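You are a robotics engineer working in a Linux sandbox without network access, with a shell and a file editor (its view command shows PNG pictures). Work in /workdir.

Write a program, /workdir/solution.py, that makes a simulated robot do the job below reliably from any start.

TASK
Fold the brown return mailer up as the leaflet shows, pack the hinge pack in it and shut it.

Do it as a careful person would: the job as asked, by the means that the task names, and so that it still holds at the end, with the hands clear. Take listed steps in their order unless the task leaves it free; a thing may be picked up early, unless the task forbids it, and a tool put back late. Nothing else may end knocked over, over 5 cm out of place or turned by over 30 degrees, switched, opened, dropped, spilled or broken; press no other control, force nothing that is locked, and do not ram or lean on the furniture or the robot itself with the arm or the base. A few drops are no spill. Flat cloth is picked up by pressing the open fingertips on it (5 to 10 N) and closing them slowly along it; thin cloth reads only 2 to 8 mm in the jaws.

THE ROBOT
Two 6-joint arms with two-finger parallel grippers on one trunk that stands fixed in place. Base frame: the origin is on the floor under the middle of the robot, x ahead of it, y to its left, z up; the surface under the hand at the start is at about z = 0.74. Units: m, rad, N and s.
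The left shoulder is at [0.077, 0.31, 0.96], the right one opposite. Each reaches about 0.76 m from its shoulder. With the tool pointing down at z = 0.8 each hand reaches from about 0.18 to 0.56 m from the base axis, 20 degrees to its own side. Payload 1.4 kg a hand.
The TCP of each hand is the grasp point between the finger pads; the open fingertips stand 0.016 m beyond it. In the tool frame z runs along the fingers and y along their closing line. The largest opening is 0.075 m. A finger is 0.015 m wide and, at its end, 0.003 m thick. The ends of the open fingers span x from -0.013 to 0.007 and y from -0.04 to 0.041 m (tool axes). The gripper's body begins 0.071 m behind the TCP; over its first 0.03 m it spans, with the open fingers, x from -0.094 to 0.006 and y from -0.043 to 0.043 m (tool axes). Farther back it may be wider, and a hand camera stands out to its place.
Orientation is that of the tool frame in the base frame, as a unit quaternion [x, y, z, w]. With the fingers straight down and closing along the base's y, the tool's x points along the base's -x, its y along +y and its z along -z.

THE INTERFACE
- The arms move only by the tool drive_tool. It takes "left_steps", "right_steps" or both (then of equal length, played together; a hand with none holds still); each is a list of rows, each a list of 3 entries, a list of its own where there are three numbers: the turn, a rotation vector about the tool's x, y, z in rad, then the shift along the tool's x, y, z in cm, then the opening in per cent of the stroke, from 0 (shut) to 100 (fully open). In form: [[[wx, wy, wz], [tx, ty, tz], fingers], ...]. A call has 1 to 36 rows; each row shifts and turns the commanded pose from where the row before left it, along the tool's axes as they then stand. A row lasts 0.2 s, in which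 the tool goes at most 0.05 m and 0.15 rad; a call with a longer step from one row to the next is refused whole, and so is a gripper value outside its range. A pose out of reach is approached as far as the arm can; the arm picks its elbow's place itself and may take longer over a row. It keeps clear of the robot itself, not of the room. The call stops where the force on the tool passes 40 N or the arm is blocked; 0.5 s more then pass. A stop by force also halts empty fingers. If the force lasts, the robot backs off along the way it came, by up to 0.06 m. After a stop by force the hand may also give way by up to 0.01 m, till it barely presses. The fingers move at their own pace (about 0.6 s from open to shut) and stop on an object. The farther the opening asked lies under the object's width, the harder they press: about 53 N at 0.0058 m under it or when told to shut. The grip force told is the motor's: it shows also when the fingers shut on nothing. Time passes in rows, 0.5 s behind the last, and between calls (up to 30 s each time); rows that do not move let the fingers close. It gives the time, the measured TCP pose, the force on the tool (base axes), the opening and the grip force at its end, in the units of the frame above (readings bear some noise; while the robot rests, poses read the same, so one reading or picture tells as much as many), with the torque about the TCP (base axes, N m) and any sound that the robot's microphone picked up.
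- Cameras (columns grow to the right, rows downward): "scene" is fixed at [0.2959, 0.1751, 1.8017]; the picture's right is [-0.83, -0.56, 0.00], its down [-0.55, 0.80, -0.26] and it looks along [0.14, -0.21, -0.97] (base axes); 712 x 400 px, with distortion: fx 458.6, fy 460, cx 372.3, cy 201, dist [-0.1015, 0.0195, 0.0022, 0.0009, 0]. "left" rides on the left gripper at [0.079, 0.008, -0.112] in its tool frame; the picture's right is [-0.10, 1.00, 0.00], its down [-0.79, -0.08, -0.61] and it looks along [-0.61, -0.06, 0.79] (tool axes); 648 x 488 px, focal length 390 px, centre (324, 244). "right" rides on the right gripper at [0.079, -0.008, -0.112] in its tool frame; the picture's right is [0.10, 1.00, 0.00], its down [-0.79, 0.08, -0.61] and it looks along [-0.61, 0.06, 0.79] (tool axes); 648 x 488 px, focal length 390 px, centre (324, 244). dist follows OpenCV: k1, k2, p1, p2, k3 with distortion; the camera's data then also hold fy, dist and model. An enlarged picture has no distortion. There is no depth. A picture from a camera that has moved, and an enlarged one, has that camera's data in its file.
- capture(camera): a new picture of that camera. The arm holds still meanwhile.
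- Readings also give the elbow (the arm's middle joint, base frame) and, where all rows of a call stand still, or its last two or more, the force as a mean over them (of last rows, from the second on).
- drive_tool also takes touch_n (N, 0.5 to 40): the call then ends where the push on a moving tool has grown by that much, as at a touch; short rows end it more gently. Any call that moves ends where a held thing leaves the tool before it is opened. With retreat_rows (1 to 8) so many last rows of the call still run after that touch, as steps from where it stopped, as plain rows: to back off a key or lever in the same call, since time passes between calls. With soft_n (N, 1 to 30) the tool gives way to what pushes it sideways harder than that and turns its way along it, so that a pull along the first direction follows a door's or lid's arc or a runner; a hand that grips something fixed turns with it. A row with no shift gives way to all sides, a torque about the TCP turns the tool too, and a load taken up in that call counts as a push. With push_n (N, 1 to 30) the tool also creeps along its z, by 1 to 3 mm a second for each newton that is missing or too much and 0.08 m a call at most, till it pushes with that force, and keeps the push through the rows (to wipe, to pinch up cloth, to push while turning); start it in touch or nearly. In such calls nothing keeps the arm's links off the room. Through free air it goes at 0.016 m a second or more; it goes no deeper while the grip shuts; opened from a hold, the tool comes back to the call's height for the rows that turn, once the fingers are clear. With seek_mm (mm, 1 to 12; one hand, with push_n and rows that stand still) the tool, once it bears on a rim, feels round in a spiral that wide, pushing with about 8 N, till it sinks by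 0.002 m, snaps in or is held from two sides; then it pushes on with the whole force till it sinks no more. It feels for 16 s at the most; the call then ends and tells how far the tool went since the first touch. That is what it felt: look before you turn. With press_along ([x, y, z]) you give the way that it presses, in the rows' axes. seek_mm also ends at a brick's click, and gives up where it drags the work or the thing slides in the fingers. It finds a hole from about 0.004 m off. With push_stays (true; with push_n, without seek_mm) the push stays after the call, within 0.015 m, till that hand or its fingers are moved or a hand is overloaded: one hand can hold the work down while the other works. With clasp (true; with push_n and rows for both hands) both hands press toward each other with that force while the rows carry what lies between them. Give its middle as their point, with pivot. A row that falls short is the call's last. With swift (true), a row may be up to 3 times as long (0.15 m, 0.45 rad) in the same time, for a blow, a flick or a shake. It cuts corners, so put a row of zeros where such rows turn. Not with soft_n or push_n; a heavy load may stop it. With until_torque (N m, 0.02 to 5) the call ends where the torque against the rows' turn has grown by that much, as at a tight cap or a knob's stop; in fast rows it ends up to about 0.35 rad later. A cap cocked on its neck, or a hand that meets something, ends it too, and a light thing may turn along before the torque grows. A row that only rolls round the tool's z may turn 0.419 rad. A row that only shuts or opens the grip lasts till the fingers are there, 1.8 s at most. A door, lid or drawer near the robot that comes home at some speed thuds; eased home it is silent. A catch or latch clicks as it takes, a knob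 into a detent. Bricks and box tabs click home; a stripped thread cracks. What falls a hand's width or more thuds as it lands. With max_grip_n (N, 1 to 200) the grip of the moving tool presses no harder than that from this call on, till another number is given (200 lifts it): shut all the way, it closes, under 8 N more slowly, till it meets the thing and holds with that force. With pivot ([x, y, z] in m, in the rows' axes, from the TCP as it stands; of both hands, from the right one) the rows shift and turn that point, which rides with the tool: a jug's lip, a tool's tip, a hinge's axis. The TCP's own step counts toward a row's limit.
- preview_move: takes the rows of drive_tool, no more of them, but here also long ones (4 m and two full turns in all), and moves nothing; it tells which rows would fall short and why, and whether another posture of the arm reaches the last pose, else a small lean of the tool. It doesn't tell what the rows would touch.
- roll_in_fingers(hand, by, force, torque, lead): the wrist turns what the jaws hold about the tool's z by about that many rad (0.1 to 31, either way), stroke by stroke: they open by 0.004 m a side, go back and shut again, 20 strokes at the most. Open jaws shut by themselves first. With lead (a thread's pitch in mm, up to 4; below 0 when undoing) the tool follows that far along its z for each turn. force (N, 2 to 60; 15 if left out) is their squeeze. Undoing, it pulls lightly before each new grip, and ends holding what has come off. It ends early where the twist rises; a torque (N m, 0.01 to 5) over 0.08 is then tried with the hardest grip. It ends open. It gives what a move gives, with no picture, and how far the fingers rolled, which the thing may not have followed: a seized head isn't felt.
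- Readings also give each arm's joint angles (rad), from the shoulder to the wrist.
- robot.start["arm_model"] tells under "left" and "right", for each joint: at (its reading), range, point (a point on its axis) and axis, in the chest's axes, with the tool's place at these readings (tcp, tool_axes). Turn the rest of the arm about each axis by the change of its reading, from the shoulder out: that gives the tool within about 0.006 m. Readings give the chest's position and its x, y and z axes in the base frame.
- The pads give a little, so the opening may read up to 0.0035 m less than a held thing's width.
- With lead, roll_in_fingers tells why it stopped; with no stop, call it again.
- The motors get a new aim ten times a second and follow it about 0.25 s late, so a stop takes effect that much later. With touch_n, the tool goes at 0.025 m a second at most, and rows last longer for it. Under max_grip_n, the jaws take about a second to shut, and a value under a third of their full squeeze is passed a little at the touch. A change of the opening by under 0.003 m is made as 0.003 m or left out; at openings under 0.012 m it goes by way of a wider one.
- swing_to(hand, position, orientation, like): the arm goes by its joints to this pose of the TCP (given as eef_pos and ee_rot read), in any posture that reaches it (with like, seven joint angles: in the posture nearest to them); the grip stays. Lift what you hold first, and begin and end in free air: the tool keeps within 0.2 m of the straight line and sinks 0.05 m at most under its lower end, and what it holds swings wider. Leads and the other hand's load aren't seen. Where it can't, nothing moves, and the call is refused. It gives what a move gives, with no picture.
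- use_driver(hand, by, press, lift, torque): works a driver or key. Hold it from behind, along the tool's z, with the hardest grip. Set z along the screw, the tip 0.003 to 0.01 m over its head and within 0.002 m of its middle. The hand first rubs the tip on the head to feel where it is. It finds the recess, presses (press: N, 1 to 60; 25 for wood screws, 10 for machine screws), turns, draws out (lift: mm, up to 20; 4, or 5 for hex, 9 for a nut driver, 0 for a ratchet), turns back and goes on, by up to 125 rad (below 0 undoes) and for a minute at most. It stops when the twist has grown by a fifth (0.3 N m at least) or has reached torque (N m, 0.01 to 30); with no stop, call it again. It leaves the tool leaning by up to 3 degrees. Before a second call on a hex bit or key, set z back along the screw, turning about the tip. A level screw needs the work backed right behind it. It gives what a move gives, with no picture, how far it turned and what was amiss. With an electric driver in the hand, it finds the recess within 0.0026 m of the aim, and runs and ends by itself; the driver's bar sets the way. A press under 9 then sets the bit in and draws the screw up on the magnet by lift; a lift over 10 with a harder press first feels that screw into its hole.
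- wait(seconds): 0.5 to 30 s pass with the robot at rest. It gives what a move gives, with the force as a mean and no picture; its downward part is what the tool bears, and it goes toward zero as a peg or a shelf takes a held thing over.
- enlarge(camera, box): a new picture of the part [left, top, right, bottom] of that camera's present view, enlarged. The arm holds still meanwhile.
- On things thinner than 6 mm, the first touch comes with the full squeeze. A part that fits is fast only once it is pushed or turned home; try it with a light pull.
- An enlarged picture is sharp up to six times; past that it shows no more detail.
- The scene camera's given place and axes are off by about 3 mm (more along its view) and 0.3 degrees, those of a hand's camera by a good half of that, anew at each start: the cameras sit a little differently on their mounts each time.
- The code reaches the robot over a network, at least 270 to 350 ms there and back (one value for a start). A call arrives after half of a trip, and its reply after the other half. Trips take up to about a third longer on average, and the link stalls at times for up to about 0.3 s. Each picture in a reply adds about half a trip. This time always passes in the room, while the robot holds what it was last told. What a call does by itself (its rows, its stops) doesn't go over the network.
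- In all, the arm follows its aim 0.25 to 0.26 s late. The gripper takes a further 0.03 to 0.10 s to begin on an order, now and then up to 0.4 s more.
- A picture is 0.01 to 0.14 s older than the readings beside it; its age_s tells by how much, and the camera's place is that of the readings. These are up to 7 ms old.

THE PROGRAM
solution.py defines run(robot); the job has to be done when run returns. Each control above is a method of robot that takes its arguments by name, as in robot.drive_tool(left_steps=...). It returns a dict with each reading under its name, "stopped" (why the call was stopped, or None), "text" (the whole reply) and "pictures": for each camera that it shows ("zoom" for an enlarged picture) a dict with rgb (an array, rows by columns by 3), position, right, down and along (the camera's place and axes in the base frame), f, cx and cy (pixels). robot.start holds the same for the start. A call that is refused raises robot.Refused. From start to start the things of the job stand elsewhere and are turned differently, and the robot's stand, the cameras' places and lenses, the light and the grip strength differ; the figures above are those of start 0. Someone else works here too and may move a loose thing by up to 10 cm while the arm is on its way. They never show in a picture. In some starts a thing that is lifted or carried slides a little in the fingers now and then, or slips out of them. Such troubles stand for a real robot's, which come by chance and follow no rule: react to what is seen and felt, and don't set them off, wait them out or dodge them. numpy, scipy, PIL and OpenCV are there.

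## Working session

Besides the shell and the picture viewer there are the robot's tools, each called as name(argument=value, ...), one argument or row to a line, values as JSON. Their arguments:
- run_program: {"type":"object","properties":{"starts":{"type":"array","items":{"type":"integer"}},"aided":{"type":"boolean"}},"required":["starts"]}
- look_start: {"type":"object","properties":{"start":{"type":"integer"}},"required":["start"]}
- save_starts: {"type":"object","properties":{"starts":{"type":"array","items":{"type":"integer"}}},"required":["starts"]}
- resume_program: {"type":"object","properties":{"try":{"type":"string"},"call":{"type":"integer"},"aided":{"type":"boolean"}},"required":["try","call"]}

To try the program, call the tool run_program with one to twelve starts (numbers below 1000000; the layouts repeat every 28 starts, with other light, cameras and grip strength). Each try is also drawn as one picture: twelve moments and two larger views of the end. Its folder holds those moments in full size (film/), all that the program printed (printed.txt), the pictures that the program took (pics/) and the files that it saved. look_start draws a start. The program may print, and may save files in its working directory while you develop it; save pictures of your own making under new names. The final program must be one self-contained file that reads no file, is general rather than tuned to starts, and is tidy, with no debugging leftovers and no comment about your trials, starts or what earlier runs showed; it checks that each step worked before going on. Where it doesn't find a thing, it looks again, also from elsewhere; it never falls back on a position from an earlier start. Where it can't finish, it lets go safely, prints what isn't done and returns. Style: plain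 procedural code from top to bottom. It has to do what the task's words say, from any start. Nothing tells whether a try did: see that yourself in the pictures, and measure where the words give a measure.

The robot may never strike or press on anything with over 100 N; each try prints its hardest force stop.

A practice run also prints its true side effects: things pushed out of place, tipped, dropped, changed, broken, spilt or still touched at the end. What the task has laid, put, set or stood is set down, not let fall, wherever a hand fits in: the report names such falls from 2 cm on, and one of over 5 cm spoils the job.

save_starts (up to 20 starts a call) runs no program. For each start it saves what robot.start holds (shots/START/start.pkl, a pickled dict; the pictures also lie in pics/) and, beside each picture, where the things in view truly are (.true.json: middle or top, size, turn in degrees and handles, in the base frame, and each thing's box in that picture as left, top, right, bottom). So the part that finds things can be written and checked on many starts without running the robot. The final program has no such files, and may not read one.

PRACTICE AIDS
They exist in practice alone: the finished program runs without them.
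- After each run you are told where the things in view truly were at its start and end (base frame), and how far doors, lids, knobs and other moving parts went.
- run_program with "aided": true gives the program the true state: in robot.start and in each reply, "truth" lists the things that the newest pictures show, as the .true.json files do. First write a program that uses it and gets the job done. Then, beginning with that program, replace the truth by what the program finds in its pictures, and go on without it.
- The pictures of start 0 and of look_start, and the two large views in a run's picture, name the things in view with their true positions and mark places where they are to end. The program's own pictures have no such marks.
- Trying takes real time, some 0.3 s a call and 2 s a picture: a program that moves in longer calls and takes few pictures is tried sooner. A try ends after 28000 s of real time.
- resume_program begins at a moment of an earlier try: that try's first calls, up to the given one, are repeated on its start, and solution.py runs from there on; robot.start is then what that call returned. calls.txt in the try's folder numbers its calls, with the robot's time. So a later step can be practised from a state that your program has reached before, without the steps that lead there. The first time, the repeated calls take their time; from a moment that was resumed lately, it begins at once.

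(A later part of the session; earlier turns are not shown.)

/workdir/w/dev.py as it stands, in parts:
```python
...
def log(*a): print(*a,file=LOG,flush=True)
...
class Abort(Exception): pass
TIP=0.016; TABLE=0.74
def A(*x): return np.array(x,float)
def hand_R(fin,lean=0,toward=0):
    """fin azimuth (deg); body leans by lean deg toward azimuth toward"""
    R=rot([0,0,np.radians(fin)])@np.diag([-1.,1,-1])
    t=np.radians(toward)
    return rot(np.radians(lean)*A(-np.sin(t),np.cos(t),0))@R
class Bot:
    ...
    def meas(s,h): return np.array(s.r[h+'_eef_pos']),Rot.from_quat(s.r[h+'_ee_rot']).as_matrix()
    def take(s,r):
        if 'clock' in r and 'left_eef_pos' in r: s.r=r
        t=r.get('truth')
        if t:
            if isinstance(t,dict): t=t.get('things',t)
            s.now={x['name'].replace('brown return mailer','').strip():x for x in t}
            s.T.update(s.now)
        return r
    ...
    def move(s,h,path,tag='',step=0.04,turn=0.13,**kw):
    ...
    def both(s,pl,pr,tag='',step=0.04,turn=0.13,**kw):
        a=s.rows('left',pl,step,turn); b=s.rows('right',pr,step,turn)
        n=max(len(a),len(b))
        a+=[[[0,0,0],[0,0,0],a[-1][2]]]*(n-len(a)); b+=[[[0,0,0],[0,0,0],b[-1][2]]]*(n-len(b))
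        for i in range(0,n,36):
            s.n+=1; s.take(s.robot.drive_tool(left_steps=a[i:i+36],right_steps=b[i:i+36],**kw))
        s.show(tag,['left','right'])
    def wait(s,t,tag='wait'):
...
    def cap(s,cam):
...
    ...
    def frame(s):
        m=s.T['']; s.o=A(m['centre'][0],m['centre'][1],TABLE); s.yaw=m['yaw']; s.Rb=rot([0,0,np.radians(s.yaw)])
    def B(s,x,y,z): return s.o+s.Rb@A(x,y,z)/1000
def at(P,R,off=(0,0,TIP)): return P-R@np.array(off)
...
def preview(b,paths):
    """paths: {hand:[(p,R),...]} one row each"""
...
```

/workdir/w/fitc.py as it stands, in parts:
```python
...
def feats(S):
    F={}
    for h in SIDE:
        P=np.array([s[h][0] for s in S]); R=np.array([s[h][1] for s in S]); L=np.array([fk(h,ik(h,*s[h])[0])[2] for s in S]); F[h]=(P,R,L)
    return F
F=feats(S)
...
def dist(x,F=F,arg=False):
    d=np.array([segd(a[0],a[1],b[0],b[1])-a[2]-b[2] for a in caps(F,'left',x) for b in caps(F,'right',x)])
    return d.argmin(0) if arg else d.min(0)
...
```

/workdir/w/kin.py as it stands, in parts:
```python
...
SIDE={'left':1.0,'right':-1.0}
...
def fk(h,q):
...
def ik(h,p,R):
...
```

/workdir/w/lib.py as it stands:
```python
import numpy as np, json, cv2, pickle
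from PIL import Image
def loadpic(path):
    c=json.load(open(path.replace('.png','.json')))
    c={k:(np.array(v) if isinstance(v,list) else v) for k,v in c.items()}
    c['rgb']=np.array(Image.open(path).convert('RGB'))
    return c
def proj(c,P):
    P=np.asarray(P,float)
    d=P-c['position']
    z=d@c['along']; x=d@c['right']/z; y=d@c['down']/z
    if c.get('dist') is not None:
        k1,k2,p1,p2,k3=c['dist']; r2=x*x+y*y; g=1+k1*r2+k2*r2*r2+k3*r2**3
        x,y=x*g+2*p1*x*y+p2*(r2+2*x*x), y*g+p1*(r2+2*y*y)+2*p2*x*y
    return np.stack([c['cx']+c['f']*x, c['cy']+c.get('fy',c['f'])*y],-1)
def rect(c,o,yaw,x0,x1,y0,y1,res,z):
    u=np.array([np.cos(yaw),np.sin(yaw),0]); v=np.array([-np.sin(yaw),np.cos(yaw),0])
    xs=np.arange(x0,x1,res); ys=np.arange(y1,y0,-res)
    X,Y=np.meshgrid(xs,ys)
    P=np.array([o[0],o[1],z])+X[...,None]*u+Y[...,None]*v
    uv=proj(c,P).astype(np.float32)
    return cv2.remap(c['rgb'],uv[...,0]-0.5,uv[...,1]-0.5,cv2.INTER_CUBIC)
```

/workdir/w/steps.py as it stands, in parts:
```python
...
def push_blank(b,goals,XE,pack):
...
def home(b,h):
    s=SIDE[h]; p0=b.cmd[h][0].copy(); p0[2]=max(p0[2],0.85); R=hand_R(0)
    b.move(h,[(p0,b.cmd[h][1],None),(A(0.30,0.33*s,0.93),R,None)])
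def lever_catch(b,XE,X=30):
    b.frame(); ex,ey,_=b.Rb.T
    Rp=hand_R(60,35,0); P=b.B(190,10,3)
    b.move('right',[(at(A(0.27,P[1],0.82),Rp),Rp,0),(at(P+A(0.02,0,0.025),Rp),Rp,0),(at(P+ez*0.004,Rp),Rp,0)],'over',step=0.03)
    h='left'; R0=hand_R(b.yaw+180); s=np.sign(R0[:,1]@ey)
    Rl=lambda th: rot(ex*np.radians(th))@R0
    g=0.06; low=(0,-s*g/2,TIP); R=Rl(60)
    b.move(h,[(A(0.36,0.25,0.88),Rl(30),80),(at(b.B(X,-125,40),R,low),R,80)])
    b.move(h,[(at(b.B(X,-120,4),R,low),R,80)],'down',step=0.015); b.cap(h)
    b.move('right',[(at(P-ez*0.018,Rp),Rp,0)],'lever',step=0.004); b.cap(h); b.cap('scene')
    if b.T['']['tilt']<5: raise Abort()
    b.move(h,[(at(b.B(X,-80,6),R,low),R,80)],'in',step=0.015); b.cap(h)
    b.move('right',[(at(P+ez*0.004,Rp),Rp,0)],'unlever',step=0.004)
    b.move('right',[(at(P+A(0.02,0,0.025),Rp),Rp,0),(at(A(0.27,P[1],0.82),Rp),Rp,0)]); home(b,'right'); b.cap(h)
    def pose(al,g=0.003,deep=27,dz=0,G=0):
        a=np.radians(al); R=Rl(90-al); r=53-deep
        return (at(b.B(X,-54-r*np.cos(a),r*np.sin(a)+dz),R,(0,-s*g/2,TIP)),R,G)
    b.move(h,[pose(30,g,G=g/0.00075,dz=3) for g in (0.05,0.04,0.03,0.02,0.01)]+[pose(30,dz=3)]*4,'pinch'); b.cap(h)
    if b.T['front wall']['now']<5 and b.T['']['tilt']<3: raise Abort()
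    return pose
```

```bash
cd /workdir/w; cat > t.py <<'E'
import pickle,re,numpy as np,collections
from kin import *
D=pickle.load(open('/workdir/runs/020_start24/prev.pkl','rb'))
c=collections.Counter(); n=0
for path,t in D:
    ms=re.findall(r'(left|right) hand would fall short: row ([\d, ]+) \(row (\d+): ([^;]+);',t)
    c[tuple((m[0],m[3][-10:],min(3,len(m[1].split(',')))) for m in ms)]+=1
    if ms and n<14:
        n+=1; k=int(ms[0][2])-1
        W={h:fk(h,ik(h,*path[h][k])[0])[2] for h in SIDE}
        print(ms[0][0],ms[0][1][:30],'tcp',np.round(np.linalg.norm(path['left'][k][0]-path['right'][k][0]),3),'W',np.round(np.linalg.norm(W['left'][3]-W['right'][3]),3),'J',np.round(np.linalg.norm(W['left'][2]-W['right'][2]),3))
print(c)
fr=[]
for path,t in D:
    if 'every' in t:
        fr.append((min(np.linalg.norm(path['left'][k][0]-path['right'][k][0]) for k in range(35)),min(np.linalg.norm(fk('left',ik('left',*path['left'][k])[0])[2][3]-fk('right',ik('right',*path['right'][k])[0])[2][3]) for k in (25,30,34))))
print(np.round(np.percentile(fr,[0,5,25,50],axis=0),3))
E
python3 t.py
```

```text
left 24 tcp 0.092 W 0.136 J 0.145
left 29 tcp 0.084 W 0.146 J 0.211
right 28 tcp 0.078 W 0.182 J 0.177
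left 29 tcp 0.09 W 0.166 J 0.168
left 31 tcp 0.075 W 0.144 J 0.178
right 25 tcp 0.107 W 0.159 J 0.192
right 15 tcp 0.166 W 0.145 J 0.146
left 9 tcp 0.224 W 0.204 J 0.201
left 21 tcp 0.117 W 0.153 J 0.157
right 7 tcp 0.225 W 0.142 J 0.142
left 25 tcp 0.067 W 0.14 J 0.14
right 11 tcp 0.202 W 0.156 J 0.16
left 25 tcp 0.065 W 0.126 J 0.143
left 13 tcp 0.194 W 0.182 J 0.194
Counter({(): 685, (('left', ' other arm', 1),): 151, (('right', ' other arm', 1),): 59, (('right', "bot's body", 3),): 1, (('left', ' other arm', 1), ('right', "bot's body", 3)): 1, (('right', ' other arm', 2),): 1, (('left', ' other arm', 1), ('right', ' other arm', 1)): 1, (('left', ' other arm', 3), ('right', ' other arm', 1)): 1})
[[0.002 0.005]
 [0.012 0.037]
 [0.031 0.072]
 [0.052 0.111]]
```

```bash
cd /workdir/w; cat > t.py <<'E'
import pickle,re,numpy as np,collections
from fitc import *
print(collections.Counter(re.sub(r'[-\d.]+','#',t)[:200] for p,t in D).most_common(6))
x=np.r_[0.04,0.04,-.044,-.167,-.044,-.08,.05,-.03,-.06,0,0,.0]
rows=[]
for path,t in D:
    d=dist(x,feats([{h:path[h][k] for h in SIDE} for k in range(35)]))
    m=re.search(r'row (\d+): the arm would meet the other',t)
    rows.append((d.min(),d[0],d[int(m[1])-1] if m else np.nan,d[1]))
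rows=np.array(rows); fr=np.isnan(rows[:,2])
print(np.round(np.percentile(rows[fr],[0,5,25,50,75,95],axis=0),3)); print(np.round(np.percentile(rows[~fr],[0,5,25,50,75,95],axis=0),3))
print(''.join('.x'[int(not f)] for f in fr[:300]))
E
python3 t.py
```

```text
211 685
[('every row is in reach', 685), ('left hand would fall short: row # (row #: the arm would meet the other arm; short by # m and # rad; another posture of the arm reaches the last pose)', 150), ('right hand would fall short: row # (row #: the arm would meet the other arm; short by # m and # rad; another posture of the arm reaches the last pose)', 59), ("right hand would fall short: row #, #, #, #, #, #, #, #, #, #, #, #, #, #, #, #, #, #, #, #, #, #, #, #, #, #, #, #, #, #, #, #, #, #, # (row #: the arm would meet the robot's body; short by # m and #", 1), ('left hand would fall short: row # (row #: the arm would meet the other arm; short by # m and # rad; another posture of the arm reaches the last pose)\nright hand would fall short: row #, #, #, #, #, #,', 1), ('right hand would fall short: row #, # (row #: the arm would meet the other arm; short by # m and # rad; another posture of the arm reaches the last pose)', 1)]
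[[-0.1    0.171    nan  0.046]
 [-0.094  0.231    nan  0.104]
 [-0.073  0.284    nan  0.157]
 [-0.044  0.319    nan  0.192]
 [-0.008  0.357    nan  0.23 ]
 [ 0.027  0.401    nan  0.271]]
[[-0.099  0.163 -0.074  0.037]
 [-0.095  0.223 -0.039  0.099]
 [-0.078  0.267 -0.014  0.141]
 [-0.052  0.304  0.007  0.179]
 [-0.033  0.33   0.028  0.204]
 [ 0.004  0.365  0.042  0.237]]
.xx......x.xx..x....x..x........xx..x...x...x..x.....x.....x.xx..xx...x.x.x.x...x......xx.....xx.xx...x...........x.........x.x......x.x........x..........x.......xx......x.x.........xx.x.........xx...x.........xx..x.x.x.x...x.....x........xx..xx.x.........x........x..x....x..x..x..................x
```

```bash
cd /workdir; cat > solution.py <<'E'
import sys,re; sys.path.insert(0,'/workdir/w')
from steps import *
def run(robot):
    b=Bot(robot); rng=np.random.default_rng(1); out=[]
    b.both([(A(0.33,0.27,0.9),hand_R(-30),0)],[(A(0.30,-0.40,0.9),hand_R(30),0)])
    rr=lambda s: hand_R(-45*s+rng.uniform(-110,110),rng.uniform(0,70)*(rng.random()<0.8),rng.uniform(0,360) if rng.random()<0.3 else s*rng.uniform(45,150))
    for i in range(24):
        while True:
            R=rr(1); p=A(0.37,0.02,0.87)
            if ik('left',p,R)[1]>0.1: break
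        try: b.take(robot.swing_to(hand='left',position=p.tolist(),orientation=Rot.from_matrix(R).as_quat().tolist()))
        except Exception as e: log(str(e)[:80]); continue
        L=b.meas('left'); n=0; k=0
        while n<28 and k<3000:
            k+=1; R=rr(-1); T=L[0]+rng.normal(0,1,3)*A(0.05,0.02,0.05)+A(0,0.04,0); d=A(rng.normal(0,0.3),-1,rng.normal(0,0.2)); d/=np.linalg.norm(d)
            path=[(T+d*0.33,R)]+[(T+d*y,R) for y in np.linspace(0.25,0.25-0.007*34,35)]
            if min(ik('right',*path[i])[1] for i in (0,10,20,35))<0.02: continue
            n+=1; out.append(({'right':path,'left':[L]*36},preview(b,{'right':path})))
        pickle.dump(out,open('prev.pkl','wb'))
E
```

```text
(no output)
```

run_program(
  starts=[24],
  aided=true,
)

```text
start 24: the program ran to its end; ended at 257 s after 697 calls; force stops 0; side effects: none; picture: runs/021_start24/film.png
truly, at the start (base frame, m): brown return mailer middle [0.449, -0.07, 0.741], turned 175.0 degrees; hinge pack middle [0.574, 0.25, 0.753], turned -89.0 degrees; brown return mailer inside top [0.448, -0.074, 0.743], turned 175.0 degrees; brown return mailer right back ear middle [0.328, -0.138, 0.741], turned to 0.0 degrees (shut 90.0, open 0.0); brown return mailer right lid wing middle [0.333, -0.221, 0.741], turned to 0.0 degrees (shut 90.0, open 0.0); brown return mailer right wall top middle [0.3, -0.056, 0.741], turned to 0.0 degrees (shut 90.0, open 0.0); brown return mailer right outer wall middle [0.329, -0.059, 0.741], turned to -0.0 degrees (shut 90.0, open 0.0); brown return mailer right inner wall middle [0.27, -0.053, 0.741], turned to 0.0 degrees (shut 90.0, open 0.0); brown return mailer back wall middle [0.441, -0.151, 0.741], turned to -0.0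 degrees (shut 90.0, open 0.0); brown return mailer lid middle [0.434, -0.229, 0.741], turned to -0.0 degrees (shut 90.0, open 0.0); brown return mailer right front ear middle [0.343, 0.019, 0.741], turned to -0.0 degrees (shut 90.0, open 0.0); brown return mailer tuck flap middle [0.427, -0.304, 0.741], turned to -0.0 degrees (shut 90.0, open 0.0); brown return mailer front wall middle [0.456, 0.01, 0.741], turned to 0.0 degrees (shut 90.0, open 0.0); brown return mailer left lid wing middle [0.534, -0.24, 0.741], turned to 0.0 degrees (shut 90.0, open 0.0); brown return mailer left back ear middle [0.554, -0.16, 0.741], turned to 0.0 degrees (shut 90.0, open 0.0); brown return mailer left outer wall middle [0.568, -0.082, 0.741], turned to -0.0 degrees (shut 90.0, open 0.0)
truly, at the end (base frame, m): brown return mailer middle [0.449, -0.07, 0.741], turned 175.0 degrees; hinge pack middle [0.574, 0.25, 0.753], turned -89.0 degrees; brown return mailer inside top [0.448, -0.074, 0.743], turned 175.0 degrees; brown return mailer right front ear middle [0.343, 0.019, 0.741], turned to -0.0 degrees (shut 90.0, open 0.0); brown return mailer front wall middle [0.456, 0.01, 0.741], turned to 0.0 degrees (shut 90.0, open 0.0); brown return mailer right outer wall middle [0.329, -0.059, 0.741], turned to -0.0 degrees (shut 90.0, open 0.0); brown return mailer right wall top middle [0.3, -0.056, 0.741], turned to 0.0 degrees (shut 90.0, open 0.0); brown return mailer right inner wall middle [0.27, -0.053, 0.741], turned to 0.0 degrees (shut 90.0, open 0.0); brown return mailer right back ear middle [0.328, -0.138, 0.741], turned to 0.0 degrees (shut 90.0, open 0.0); brown return mailer back wall middle [0.441, -0.151, 0.741], turned to -0.0 degrees (shut 90.0, open 0.0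); brown return mailer tuck flap middle [0.427, -0.304, 0.741], turned to -0.0 degrees (shut 90.0, open 0.0); brown return mailer left front ear middle [0.569, -0.002, 0.741], turned to -0.0 degrees (shut 90.0, open 0.0); brown return mailer right lid wing middle [0.333, -0.221, 0.741], turned to 0.0 degrees (shut 90.0, open 0.0); brown return mailer left outer wall middle [0.568, -0.082, 0.741], turned to -0.0 degrees (shut 90.0, open 0.0); brown return mailer lid middle [0.434, -0.229, 0.741], turned to -0.0 degrees (shut 90.0, open 0.0); brown return mailer left wall top middle [0.598, -0.085, 0.741], turned to 0.0 degrees (shut 90.0, open 0.0)
truly, parts that move: brown return mailer right back ear turns from 90 (shut) to 0 (open) degrees: 0 at the start, 0 to 0 on the way, 0 at the end; brown return mailer right lid wing turns from 90 (shut) to 0 (open) degrees: 0 at the start, 0 to 0 on the way, 0 at the end; brown return mailer right wall top turns from 90 (shut) to 0 (open) degrees: 0 at the start, 0 to 0 on the way, 0 at the end; brown return mailer right outer wall turns from 90 (shut) to 0 (open) degrees: -0 at the start, -0 to -0 on the way, -0 at the end; brown return mailer right inner wall turns from 90 (shut) to 0 (open) degrees: 0 at the start, 0 to 0 on the way, 0 at the end; brown return mailer back wall turns from 90 (shut) to 0 (open) degrees: -0 at the start, -0 to -0 on the way, -0 at the end; brown return mailer lid turns from 90 (shut) to 0 (open) degrees: -0 at the start, -0 to -0 on the way, -0 at the end; brown return mailer right front ear turns from 90 (shut) to 0 (open) degrees: -0 at the start, -0 to -0 on the way, -0 at the end
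```

```bash
cd /workdir/w; ./L; sed -i 's/020_start24/021_start24/' fitc.py; python3 fitc.py
```

```text
[1] 2s  l (330 270 902) e(-0 0 -1) F(-5 2 -1) g0.0 r (301 -401 905) e(-1 1 -5) F(-3 2 1) g0.0   |449 -70 741 y175 t0
383 236
[0.062 0.068] [[-0.073 -0.039  0.18   0.037  0.007]] [-26.2 -12.8  -0.3  17.1  38.4] [  0  12   0  10 199  37   0  60  65]
[0.066 0.013] [[-0.051 -0.155 -0.06  -0.198  0.062]
 [ 0.057 -0.076 -0.062 -0.013  0.005]] [-25.4 -13.7   0.   16.4  40. ] [ 21   0  41   1   0   0   0   0  34   0 147  46   0   0  67  26]
[ 0.065 -0.018] [[-0.056 -0.19  -0.047 -0.151  0.064]
 [ 0.01  -0.074 -0.065  0.191  0.004]
 [ 0.09  -0.123  0.11   0.008 -0.028]] [-24.6 -13.2  -0.5  18.4  38.3] [ 13   0  39   0   0   0   0   0   0   0  37   0 192   6  20   0   0  22
  40   0   0   0  14]
```

```bash
cd /workdir/w; cat > t.py <<'E'
from fitc import *
rng=np.random.default_rng(0)
def pts(h,x,n):
    P,R,L=F[h]; out=[]
    for t in (0.5,0.75,1): out.append((L[:,1]+(L[:,2]-L[:,1])*t,x[0] if t<1 else x[1]))
    for c in x[2:].reshape(-1,4): out.append((P+R@(c[:3]*[1,SIDE[h],1]),c[3]))
    return np.array([o[0] for o in out]),np.array([o[1] for o in out])
def d2(x,arg=False):
    a,ra=pts('left',x,0); b,rb=pts('right',x,0)
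    d=np.linalg.norm(a[:,None]-b[None],axis=3)-ra[:,None,None]-rb[None,:,None]
    d=d.reshape(-1,d.shape[2]); return d.argmin(0) if arg else d.min(0)
for n in (2,3,4):
    best=None
    for k in range(14):
        x=np.r_[0.05,0.06,np.ravel([[rng.uniform(-.07,.05),0,z,0.05] for z in np.linspace(-0.167,0,n)+rng.normal(0,0.02,n)])]
        r=least_squares(d2,x,loss='soft_l1',f_scale=0.004,max_nfev=40)
        if best is None or r.cost<best.cost: best=r
    r=best; print(np.round(r.x[:2],3),np.round(r.x[2:].reshape(-1,4),3),np.round(np.percentile(r.fun,[2,10,25,50,75,90,98])*1000,1)); print(np.bincount(d2(r.x,True),minlength=(n+3)**2).reshape(n+3,-1))
E
python3 t.py
```

```text
383 236
[0.053 0.068] [[-0.043  0.007 -0.164  0.072]
 [-0.034 -0.023 -0.022  0.019]] [-27.5 -15.   -7.2  -0.1   8.5  22.1  42.7]
[[  0   0   2   2   0]
 [  0   0   0   2   0]
 [  0   0  14  40   0]
 [  2   1  35 163  25]
 [  0   0   0  55  42]]
[0.061 0.068] [[ 0.063  0.034 -0.084  0.023]
 [-0.051  0.002 -0.165  0.067]
 [-0.041 -0.032 -0.022  0.017]] [-27.  -13.6  -7.    0.1   7.2  14.3  31.2]
[[  0   0   2   0   1   0]
 [  0   0   1   0   7   0]
 [  0   3  21   0  37   0]
 [  0   0   0   4  14   3]
 [  2   3  34  24 118  25]
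 [  0   0   0   6  52  26]]
[0.061 0.069] [[-0.053  0.003 -0.17   0.066]
 [ 0.051  0.023 -0.079  0.022]
 [-0.078  0.001 -0.06   0.005]
 [-0.03  -0.038 -0.02   0.018]] [-23.4 -12.7  -6.4   0.1   6.3  12.4  31.6]
[[ 0  0  2  1  0  0  0]
 [ 0  0  1  6  0  0  0]
 [ 0  3 35 35  1  0  0]
 [ 2  3 31 62 18 19 14]
 [ 0  0  0 15  6  1  7]
 [ 0  1  1 30  7  2  8]
 [ 0  0  0 31 10  8 23]]
```

```bash
cd /workdir; python3 - <<'E'
s=open('w/steps.py').read()
s=s[:s.index('def lever_catch')]
s+='''
def about(pose,C,axis,deg):
    Q=rot(axis*np.radians(deg)); return (C+Q@(pose[0]-C),Q@pose[1],None)
def aim(h,P,z,y,fin=None):
    """tool along z, closing along +-y; the roll that the arm likes best"""
    Rs=[np.stack([np.cross(k*y,z),k*y,z],1) for k in (1,-1)]
    if fin is not None: return max(Rs,key=lambda R:-R[:,0]@fin)
    return max(Rs,key=lambda R:ik(h,at(P,R),R)[1])
def catch_poses(h,E,u,L,deep=27,g=0.06,dip=30):
    a=np.radians(dip); z=u*np.cos(a)-ez*np.sin(a); n=u*np.sin(a)+ez*np.cos(a)
    R=aim(h,E,z,n); low=lambda g:(0,-np.sign(R[:,1]@n)*g/2,TIP); G=g/0.00075
    P=lambda du,dz:(at(E+u*du/1000+ez*dz/1000,R,low(g)),R,G)
    T=E+u*L/1000-z*(L-deep)/1000+ez*0.002
    shut=[(at(T,R,low(k)),R,k/0.00075) for k in (0.05,0.04,0.03,0.02,0.01)]+[(at(T,R,low(0.003)),R,0)]*4
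    return [P(-25,60),P(-15,25)],[P(-13,4)],[P(deep+3,6)],shut
def carry(b,h,o,yaw,lift=0.0,n=4):
    p,R=b.cmd[h]; d=(yaw-b.yaw+180)%360-180; out=[]
    for t in np.linspace(0,1,n+1)[1:]:
        Q=rot(ez*np.radians(d*t)); out.append((b.o+(o-b.o)*t+Q@(p-b.o)+ez*lift*t,Q@R,None))
    b.o,b.yaw,b.Rb=o,yaw,rot(ez*np.radians(yaw))
    return out
def shifted(b,h,d,g=None): return (b.cmd[h][0]+d,b.cmd[h][1],g)
def lever_catch(b):
    b.frame(); ex,ey,_=b.Rb.T
    Rp=hand_R(-60,35,0); P=b.B(-40,-93,3)
    b.move('left',[(at(A(0.28,P[1],0.82),Rp),Rp,0),(at(P+A(0.02,0,0.025),Rp),Rp,0),(at(P+ez*0.004,Rp),Rp,0)],'over',step=0.03)
    h='right'; near,down,slide,shut=catch_poses(h,b.B(127,172,0),-ex,45)
    b.move(h,near); b.move(h,down,'down',step=0.015); b.cap(h)
    b.move('left',[(at(P-ez*0.018,Rp),Rp,0)],'lever',step=0.004); b.cap(h); b.cap('scene')
    if b.T['']['tilt']<5: raise Abort()
    b.move(h,slide,'in',step=0.015); b.cap(h)
    b.move('left',[(at(P+ez*0.004,Rp),Rp,0)],'unlever',step=0.004)
    b.move('left',[(at(P+A(0.02,0,0.025),Rp),Rp,0),(at(A(0.28,P[1],0.82),Rp),Rp,0)]); home(b,'left')
    b.move(h,shut,'pinch'); b.cap(h)
'''
open('w/steps.py','w').write(s)
E
cat > solution.py <<'E'
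import sys; sys.path.insert(0,'/workdir/w')
from steps import *
def run(robot):
  try:
    b=Bot(robot); XE=0.205
    push_blank(b,[(A(XE+0.062,-0.03),-np.pi/2)],XE,A(*b.T['hinge pack']['centre'][:2]))
    lever_catch(b)
    b.move('right',carry(b,'right',A(0.39,0.0,TABLE),-135),'carry',step=0.02); b.cap('scene'); b.frame(); ex,ey,_=b.Rb.T
    h='left'; near,down,slide,shut=catch_poses(h,b.B(-35,-107,0),ey,53)
    b.move(h,near); b.move(h,down,'down',step=0.015); b.cap(h)
    for i in range(4):
        b.move('right',[shifted(b,'right',ez*0.025)],'lift',step=0.01); b.cap(h); log(b.T['front wall']['centre'])
        if b.T['front wall']['centre'][2]>0.765: break
    else: raise Abort()
    b.move(h,slide,'in',step=0.015); b.cap(h)
    b.move('right',[shifted(b,'right',-ez*0.025*(i+1))],'lower',step=0.01)
    b.move(h,shut,'pinch'); b.cap(h)
    p0=b.cmd[h]; C=b.B(0,-54,1.5); now=30
    pose=lambda a,dz=0,g=0:(about(p0,C,-ex,a-30)[0]+ez*dz/1000,about(p0,C,-ex,a-30)[1],g)
    for top in (50,70,90,110,125):
        b.move(h,[pose(a,-5) for a in np.linspace(now,top,4)],f'fold{top}',turn=0.1); log(b.r[h+'_moment']); b.cap(h)
        b.move(h,[pose(max(40,top-15),6,70)]*4,'open'); b.cap(h); b.wait(5)
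        now=max(30,b.T['front wall']['now'])
        b.move(h,[pose(now)]*5)
    b.move(h,[pose(now,6,70)]*3,'open'); b.wait(30); b.wait(30); b.cap('scene')
  except Abort: log('abort')
E
```

```text
(no output)
```

run_program(
  starts=[0],
  aided=true,
)

```text
start 0: the program crashed; ended at 62 s after 18 calls; force stops 0; side effects: none; picture: runs/022_start0/film.png
truly, at the start (base frame, m): brown return mailer middle [0.395, -0.1, 0.741], turned -95.0 degrees; hinge pack middle [0.508, 0.188, 0.753], turned -88.0 degrees; brown return mailer inside top [0.399, -0.101, 0.743], turned -95.0 degrees; brown return mailer right front ear middle [0.307, -0.207, 0.741], turned to -0.0 degrees (shut 90.0, open 0.0); brown return mailer front wall middle [0.315, -0.094, 0.741], turned to -0.0 degrees (shut 90.0, open 0.0); brown return mailer right outer wall middle [0.385, -0.22, 0.741], turned to -0.0 degrees (shut 90.0, open 0.0); brown return mailer right wall top middle [0.383, -0.25, 0.741], turned to 0.0 degrees (shut 90.0, open 0.0); brown return mailer right inner wall middle [0.381, -0.279, 0.741], turned to 0.0 degrees (shut 90.0, open 0.0); brown return mailer right back ear middle [0.465, -0.22, 0.741], turned to 0.0 degrees (shut 90.0, open 0.0); brown return mailer left front ear middle [0.325, 0.019, 0.741], turned to -0.0 degrees (shut 90.0, open 0.0); brown return mailer back wall middle [0.475, -0.107, 0.741], turned to -0.0 degrees (shut 90.0, open 0.0); brown return mailer left outer wall middle [0.404, 0.019, 0.741], turned to -0.0 degrees (shut 90.0, open 0.0); brown return mailer left wall top middle [0.406, 0.049, 0.741], turned to 0.0 degrees (shut 90.0, open 0.0); brown return mailer right lid wing middle [0.547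, -0.214, 0.741], turned to 0.0 degrees (shut 90.0, open 0.0); brown return mailer left back ear middle [0.483, 0.007, 0.741], turned to 0.0 degrees (shut 90.0, open 0.0); brown return mailer lid middle [0.554, -0.113, 0.741], turned to -0.0 degrees (shut 90.0, open 0.0)
truly, at the end (base frame, m): brown return mailer middle [0.281, -0.028, 0.742], turned -90.0 degrees; hinge pack middle [0.508, 0.188, 0.753], turned -88.0 degrees; brown return mailer inside top [0.285, -0.028, 0.743], turned -90.0 degrees; brown return mailer right back ear middle [0.36, -0.142, 0.742], turned to -0.0 degrees (shut 90.0, open 0.0); brown return mailer right wall top middle [0.28, -0.178, 0.742], turned to 0.0 degrees (shut 90.0, open 0.0); brown return mailer right outer wall middle [0.28, -0.148, 0.742], turned to -0.0 degrees (shut 90.0, open 0.0); brown return mailer right inner wall middle [0.28, -0.207, 0.742], turned to 0.0 degrees (shut 90.0, open 0.0); brown return mailer right lid wing middle [0.441, -0.13, 0.742], turned to 0.0 degrees (shut 90.0, open 0.0); brown return mailer back wall middle [0.362, -0.029, 0.742], turned to 0.0 degrees (shut 90.0, open 0.0); brown return mailer right front ear middle [0.201, -0.141, 0.742], turned to 0.0 degrees (shut 90.0, open 0.0); brown return mailer lid middle [0.441, -0.029, 0.742], turned to -0.0 degrees (shut 90.0, open 0.0); brown return mailer tuck flap middle [0.516, -0.03, 0.742], turned to 0.0 degrees (shut 90.0, open 0.0); brown return mailer front wall middle [0.201, -0.028, 0.741], turned to 0.0 degrees (shut 90.0, open 0.0); brown return mailer left inner wall middle [0.282, 0.151, 0.742], turned to -0.0 degrees (shut 90.0, open 0.0); brown return mailer left back ear middle [0.361, 0.085, 0.742], turned to 0.1 degrees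 (shut 90.0, open 0.0); brown return mailer left lid wing middle [0.442, 0.072, 0.742], turned to 0.0 degrees (shut 90.0, open 0.0)
truly, parts that move: brown return mailer right front ear turns from 90 (shut) to 0 (open) degrees: -0 at the start, -0 to -0 on the way, 0 at the end; brown return mailer front wall turns from 90 (shut) to 0 (open) degrees: -0 at the start, -0 to -0 on the way, 0 at the end; brown return mailer right outer wall turns from 90 (shut) to 0 (open) degrees: -0 at the start, -0 to -0 on the way, -0 at the end; brown return mailer right wall top turns from 90 (shut) to 0 (open) degrees: 0 at the start, 0 to 0 on the way, 0 at the end; brown return mailer right inner wall turns from 90 (shut) to 0 (open) degrees: 0 at the start, 0 to 0 on the way, 0 at the end; brown return mailer right back ear turns from 90 (shut) to 0 (open) degrees: 0 at the start, 0 to 0 on the way, -0 at the end; brown return mailer left front ear turns from 90 (shut) to 0 (open) degrees: -0 at the start, -0 to -0 on the way, 0 at the end; brown return mailer back wall turns from 90 (shut) to 0 (open) degrees: -0 at the start, -0 to -0 on the way, 0 at the end
Traceback (most recent call last):
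  File "solution.py", line 6, in run
    push_blank(b,[(A(XE+0.062,-0.03),-np.pi/2)],XE,A(*b.T['hinge pack']['centre'][:2]))
    ~~~~~~~~~~^^^^^^^^^^^^^^^^^^^^^^^^^^^^^^^^^^^^^^^^^^^^^^^^^^^^^^^^^^^^^^^^^^^^^^^^^
  File "/workdir/w/steps.py", line 10, in push_blank
    h,path,n,o1,y1=PU.plan(o,yaw,goals,XE,pack)
                   ~~~~~~~^^^^^^^^^^^^^^^^^^^^^
  File "/workdir/w/pushing.py", line 51, in plan
    i=best[1]
      ~~~~^^^
TypeError: 'NoneType' object is not subscriptable
```

```bash
cd /workdir; w/L
```

```text
[2] 10s push->(301 -16) -96 r (485 -150 792) e(1 -0 3) F(-2 -1 -3) g0.0   |296 -30 742 y-98 t0
[5] 21s push->(284 -30) -92 l (346 152 793) e(1 -2 3) F(2 0 -1) g0.0   |285 -32 742 y-93 t0
[8] 31s push->(282 -26) -89 r (510 -110 791) e(2 1 5) F(6 2 -2) g0.0   |283 -29 741 y-90 t0
[11] 42s push->(283 -40) -91 l (361 108 792) e(1 -3 4) F(-0 0 -1) g0.0   |283 -29 741 y-90 t0
[13] 47s push->(283 -40) -91 l (360 109 792) e(2 -3 4) F(0 1 -1) g0.0   |283 -29 741 y-90 t0
[15] 52s push->(283 -40) -91 l (362 107 792) e(0 -2 4) F(4 -2 -3) g0.0   |282 -33 741 y-90 t0
[18] 62s push->(282 -22) -89 r (361 -170 792) e(0 2 4) F(0 -0 -2) g0.0   |281 -28 742 y-90 t0
```

```bash
cd /workdir; ls; ls w runs; cat solution.py; cat w/dev.py
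```

```text
log.txt
pics
runs
shots
solution.py
start0
w
runs:
003_start0
004_start0
005_start0
006_start0
007_start0
008_start0
009_start0
010_start0
011_start0
012_start0
013_start0
014_start0
015_start0
016_start0
017_start4
018_start7
019_start24
020_start24
021_start24
022_start0

w:
L
__pycache__
dev.py
edge.py
fitc.py
fitk.py
kin.py
lib.py
m.png
mont.py
pushing.py
sheet0.png
sheet12.png
sheet24.png
steps.py
t.py
top.png
topv.py
z.png
import sys; sys.path.insert(0,'/workdir/w')
from steps import *
def run(robot):
  try:
    b=Bot(robot); XE=0.205
    push_blank(b,[(A(XE+0.062,-0.03),-np.pi/2)],XE,A(*b.T['hinge pack']['centre'][:2]))
    lever_catch(b)
    b.move('right',carry(b,'right',A(0.39,0.0,TABLE),-135),'carry',step=0.02); b.cap('scene'); b.frame(); ex,ey,_=b.Rb.T
    h='left'; near,down,slide,shut=catch_poses(h,b.B(-35,-107,0),ey,53)
    b.move(h,near); b.move(h,down,'down',step=0.015); b.cap(h)
    for i in range(4):
        b.move('right',[shifted(b,'right',ez*0.025)],'lift',step=0.01); b.cap(h); log(b.T['front wall']['centre'])
        if b.T['front wall']['centre'][2]>0.765: break
    else: raise Abort()
    b.move(h,slide,'in',step=0.015); b.cap(h)
    b.move('right',[shifted(b,'right',-ez*0.025*(i+1))],'lower',step=0.01)
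    b.move(h,shut,'pinch'); b.cap(h)
    p0=b.cmd[h]; C=b.B(0,-54,1.5); now=30
    pose=lambda a,dz=0,g=0:(about(p0,C,-ex,a-30)[0]+ez*dz/1000,about(p0,C,-ex,a-30)[1],g)
    for top in (50,70,90,110,125):
        b.move(h,[pose(a,-5) for a in np.linspace(now,top,4)],f'fold{top}',turn=0.1); log(b.r[h+'_moment']); b.cap(h)
        b.move(h,[pose(max(40,top-15),6,70)]*4,'open'); b.cap(h); b.wait(5)
        now=max(30,b.T['front wall']['now'])
        b.move(h,[pose(now)]*5)
    b.move(h,[pose(now,6,70)]*3,'open'); b.wait(30); b.wait(30); b.cap('scene')
  except Abort: log('abort')
import numpy as np, pickle
from kin import *
from lib import proj
LOG=open('log.txt','w')
def log(*a): print(*a,file=LOG,flush=True)
def I(v): return '('+' '.join('%.0f'%x for x in v)+')'
class Abort(Exception): pass
TIP=0.016; TABLE=0.74
def A(*x): return np.array(x,float)
def hand_R(fin,lean=0,toward=0):
    """fin azimuth (deg); body leans by lean deg toward azimuth toward"""
    R=rot([0,0,np.radians(fin)])@np.diag([-1.,1,-1])
    t=np.radians(toward)
    return rot(np.radians(lean)*A(-np.sin(t),np.cos(t),0))@R
class Bot:
    def __init__(s,robot):
        s.robot=robot; s.r=robot.start; s.cmd={}; s.g={}; s.T={}; s.n=0; s.hist=[]
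        s.scene=robot.start.get('pictures',{}).get('scene')
        for h in SIDE:
            s.cmd[h]=s.meas(h); s.g[h]=round(s.r[h+'_finger_gap']/0.075*100)
            s.g[h]=min(100,max(0,s.g[h]))
        s.take(robot.start)
    def meas(s,h): return np.array(s.r[h+'_eef_pos']),Rot.from_quat(s.r[h+'_ee_rot']).as_matrix()
    def take(s,r):
        if 'clock' in r and 'left_eef_pos' in r: s.r=r
        t=r.get('truth')
        if t:
            if isinstance(t,dict): t=t.get('things',t)
            s.now={x['name'].replace('brown return mailer','').strip():x for x in t}
            s.T.update(s.now)
        return r
    def angles(s):
        ab=lambda n:''.join(w[0] for w in n.split()).upper() if ' ' in n else n
        return ' '.join(f"{ab(n)}={x['now']:.1f}" for n,x in s.now.items() if 'now' in x and abs(x['now'])>2.9)+(' |%.0f %.0f %.0f y%.0f t%.0f'%(*(np.array(s.now['']['centre'])*1000),s.now['']['yaw'],s.now['']['tilt']) if '' in s.now else '')
    def show(s,tag,hs):
        s.hist.append((tag,{k:v for k,v in s.r.items() if k not in('pictures','text')},dict(s.cmd))); pickle.dump(s.hist,open('hist.pkl','wb'))
        o=f"[{s.n}] {s.r['clock']:.0f}s {tag}"
        for h in hs:
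            p,R=s.meas(h); e=(s.cmd[h][0]-p)*1000
            o+=f" {h[0]} {I(p*1000)} e{I(e)} F{I(s.r[h+'_contact_force'])} g{s.r[h+'_finger_gap']*1000:.1f}"
        extra=[l for l in s.r['text'].split('\n') if not l.startswith(('clock','left_','right_','chest','right joints','left joints','truth','stops so far'))]
        log(o,' / '.join(l[-110:] if 'as far along' not in l else 'TOUCH' for l in extra),s.angles() if s.T else '')
    def rows(s,h,path,step=0.04,turn=0.13):
        p0,R0=s.cmd[h]; out=[]
        for p1,R1,g in path:
            g=s.g[h] if g is None else g
            m=ik(h,p1,R1)
            if m[1]<-0.03: log('UNREACHABLE',h,np.round(p1,3),np.round(m[0],2),round(m[1],2)); raise Abort()
            rv=Rot.from_matrix(R0.T@R1).as_rotvec()
            n=int(max(1,np.ceil(np.linalg.norm(p1-p0)/step),np.ceil(np.linalg.norm(rv)/turn))); R=R0
            for i in range(n):
                out.append([(rv/n).tolist(),(R.T@(p1-p0)/n*100).tolist(),float(g)]); R=R@rot(rv/n)
            p0,R0=p1,R1; s.g[h]=g
        s.cmd[h]=(p0,R0)
        return out
    def move(s,h,path,tag='',step=0.04,turn=0.13,**kw):
        p0=s.cmd[h][0]
        rows=s.rows(h,path,step,turn)
        for i in range(0,len(rows),36):
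            s.n+=1; s.take(s.robot.drive_tool(**{h+'_steps':rows[i:i+36]},**kw))
            if s.r['stopped']: break
        if s.r['stopped']:
            if 'as far along' in s.r['stopped'] and len(path)==1:
                d=s.cmd[h][0]-p0; d/=np.linalg.norm(d)
                s.cmd[h]=(p0+d*((s.meas(h)[0]-p0)@d),s.cmd[h][1])
            else: s.cmd[h]=s.meas(h)
        if 'out of reach' in s.r['text']: s.cmd[h]=s.meas(h)
        if tag or s.r['stopped'] or 'out of reach' in s.r['text']: s.show(tag,[h])
        return s.r
    def both(s,pl,pr,tag='',step=0.04,turn=0.13,**kw):
        a=s.rows('left',pl,step,turn); b=s.rows('right',pr,step,turn)
        n=max(len(a),len(b))
        a+=[[[0,0,0],[0,0,0],a[-1][2]]]*(n-len(a)); b+=[[[0,0,0],[0,0,0],b[-1][2]]]*(n-len(b))
        for i in range(0,n,36):
            s.n+=1; s.take(s.robot.drive_tool(left_steps=a[i:i+36],right_steps=b[i:i+36],**kw))
        s.show(tag,['left','right'])
    def wait(s,t,tag='wait'):
        s.n+=1; s.take(s.robot.wait(seconds=t)); s.show(tag,[])
    def cap(s,cam):
        s.n+=1; r=s.take(s.robot.capture(camera=cam)); return r['pictures'][cam]
    def zoom(s,P,half):
        if s.scene is None: s.scene=s.cap('scene')
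        c=s.scene; u=proj(c,P); k=half*c['f']/np.linalg.norm(P-c['position'])
        box=[max(0,int(u[0]-k*1.78)),max(0,int(u[1]-k)),min(712,int(u[0]+k*1.78)),min(400,int(u[1]+k))]
        s.n+=1; r=s.take(s.robot.enlarge(camera='scene',box=box)); return r['pictures']['zoom']
    def frame(s):
        m=s.T['']; s.o=A(m['centre'][0],m['centre'][1],TABLE); s.yaw=m['yaw']; s.Rb=rot([0,0,np.radians(s.yaw)])
    def B(s,x,y,z): return s.o+s.Rb@A(x,y,z)/1000
def at(P,R,off=(0,0,TIP)): return P-R@np.array(off)
K=A(80,80,80,10,10,10)
def push(h,P,R,F,off=(0,0,TIP),g=None):
    """command that makes the tool point off, resting at P, exert F"""
    p=at(P,R,off); q=ik(h,p,R)[0]; F=np.array(F,float)
    p1,R1,_=fk(h,q+jac(h,q).T@np.r_[F,np.cross(P-p,F)]/K)
    return (p1,R1,g)
def tip(b,h,off=(0,0,TIP)):
    p,R=b.meas(h); return np.round(b.Rb.T@(p+R@np.array(off)-b.o)*1000,1)
def tipw(b,h,off=(0,0,TIP)):
    p,R=b.meas(h); return p+R@np.array(off)
def hz(b,h,box):
    b.n+=1; b.take(b.robot.enlarge(camera=h,box=box))

def preview(b,paths):
    """paths: {hand:[(p,R),...]} one row each"""
    kw={}
    for h,path in paths.items():
        p0,R0=b.cmd[h]; rows=[]
        for p1,R1 in path:
            rows.append([Rot.from_matrix(R0.T@R1).as_rotvec().tolist(),(R0.T@(p1-p0)*100).tolist(),float(b.g[h])]); p0,R0=p1,R1
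        kw[h+'_steps']=rows
    try: return b.robot.preview_move(**kw)['text']
    except Exception as e: return 'REFUSED '+str(e)
```

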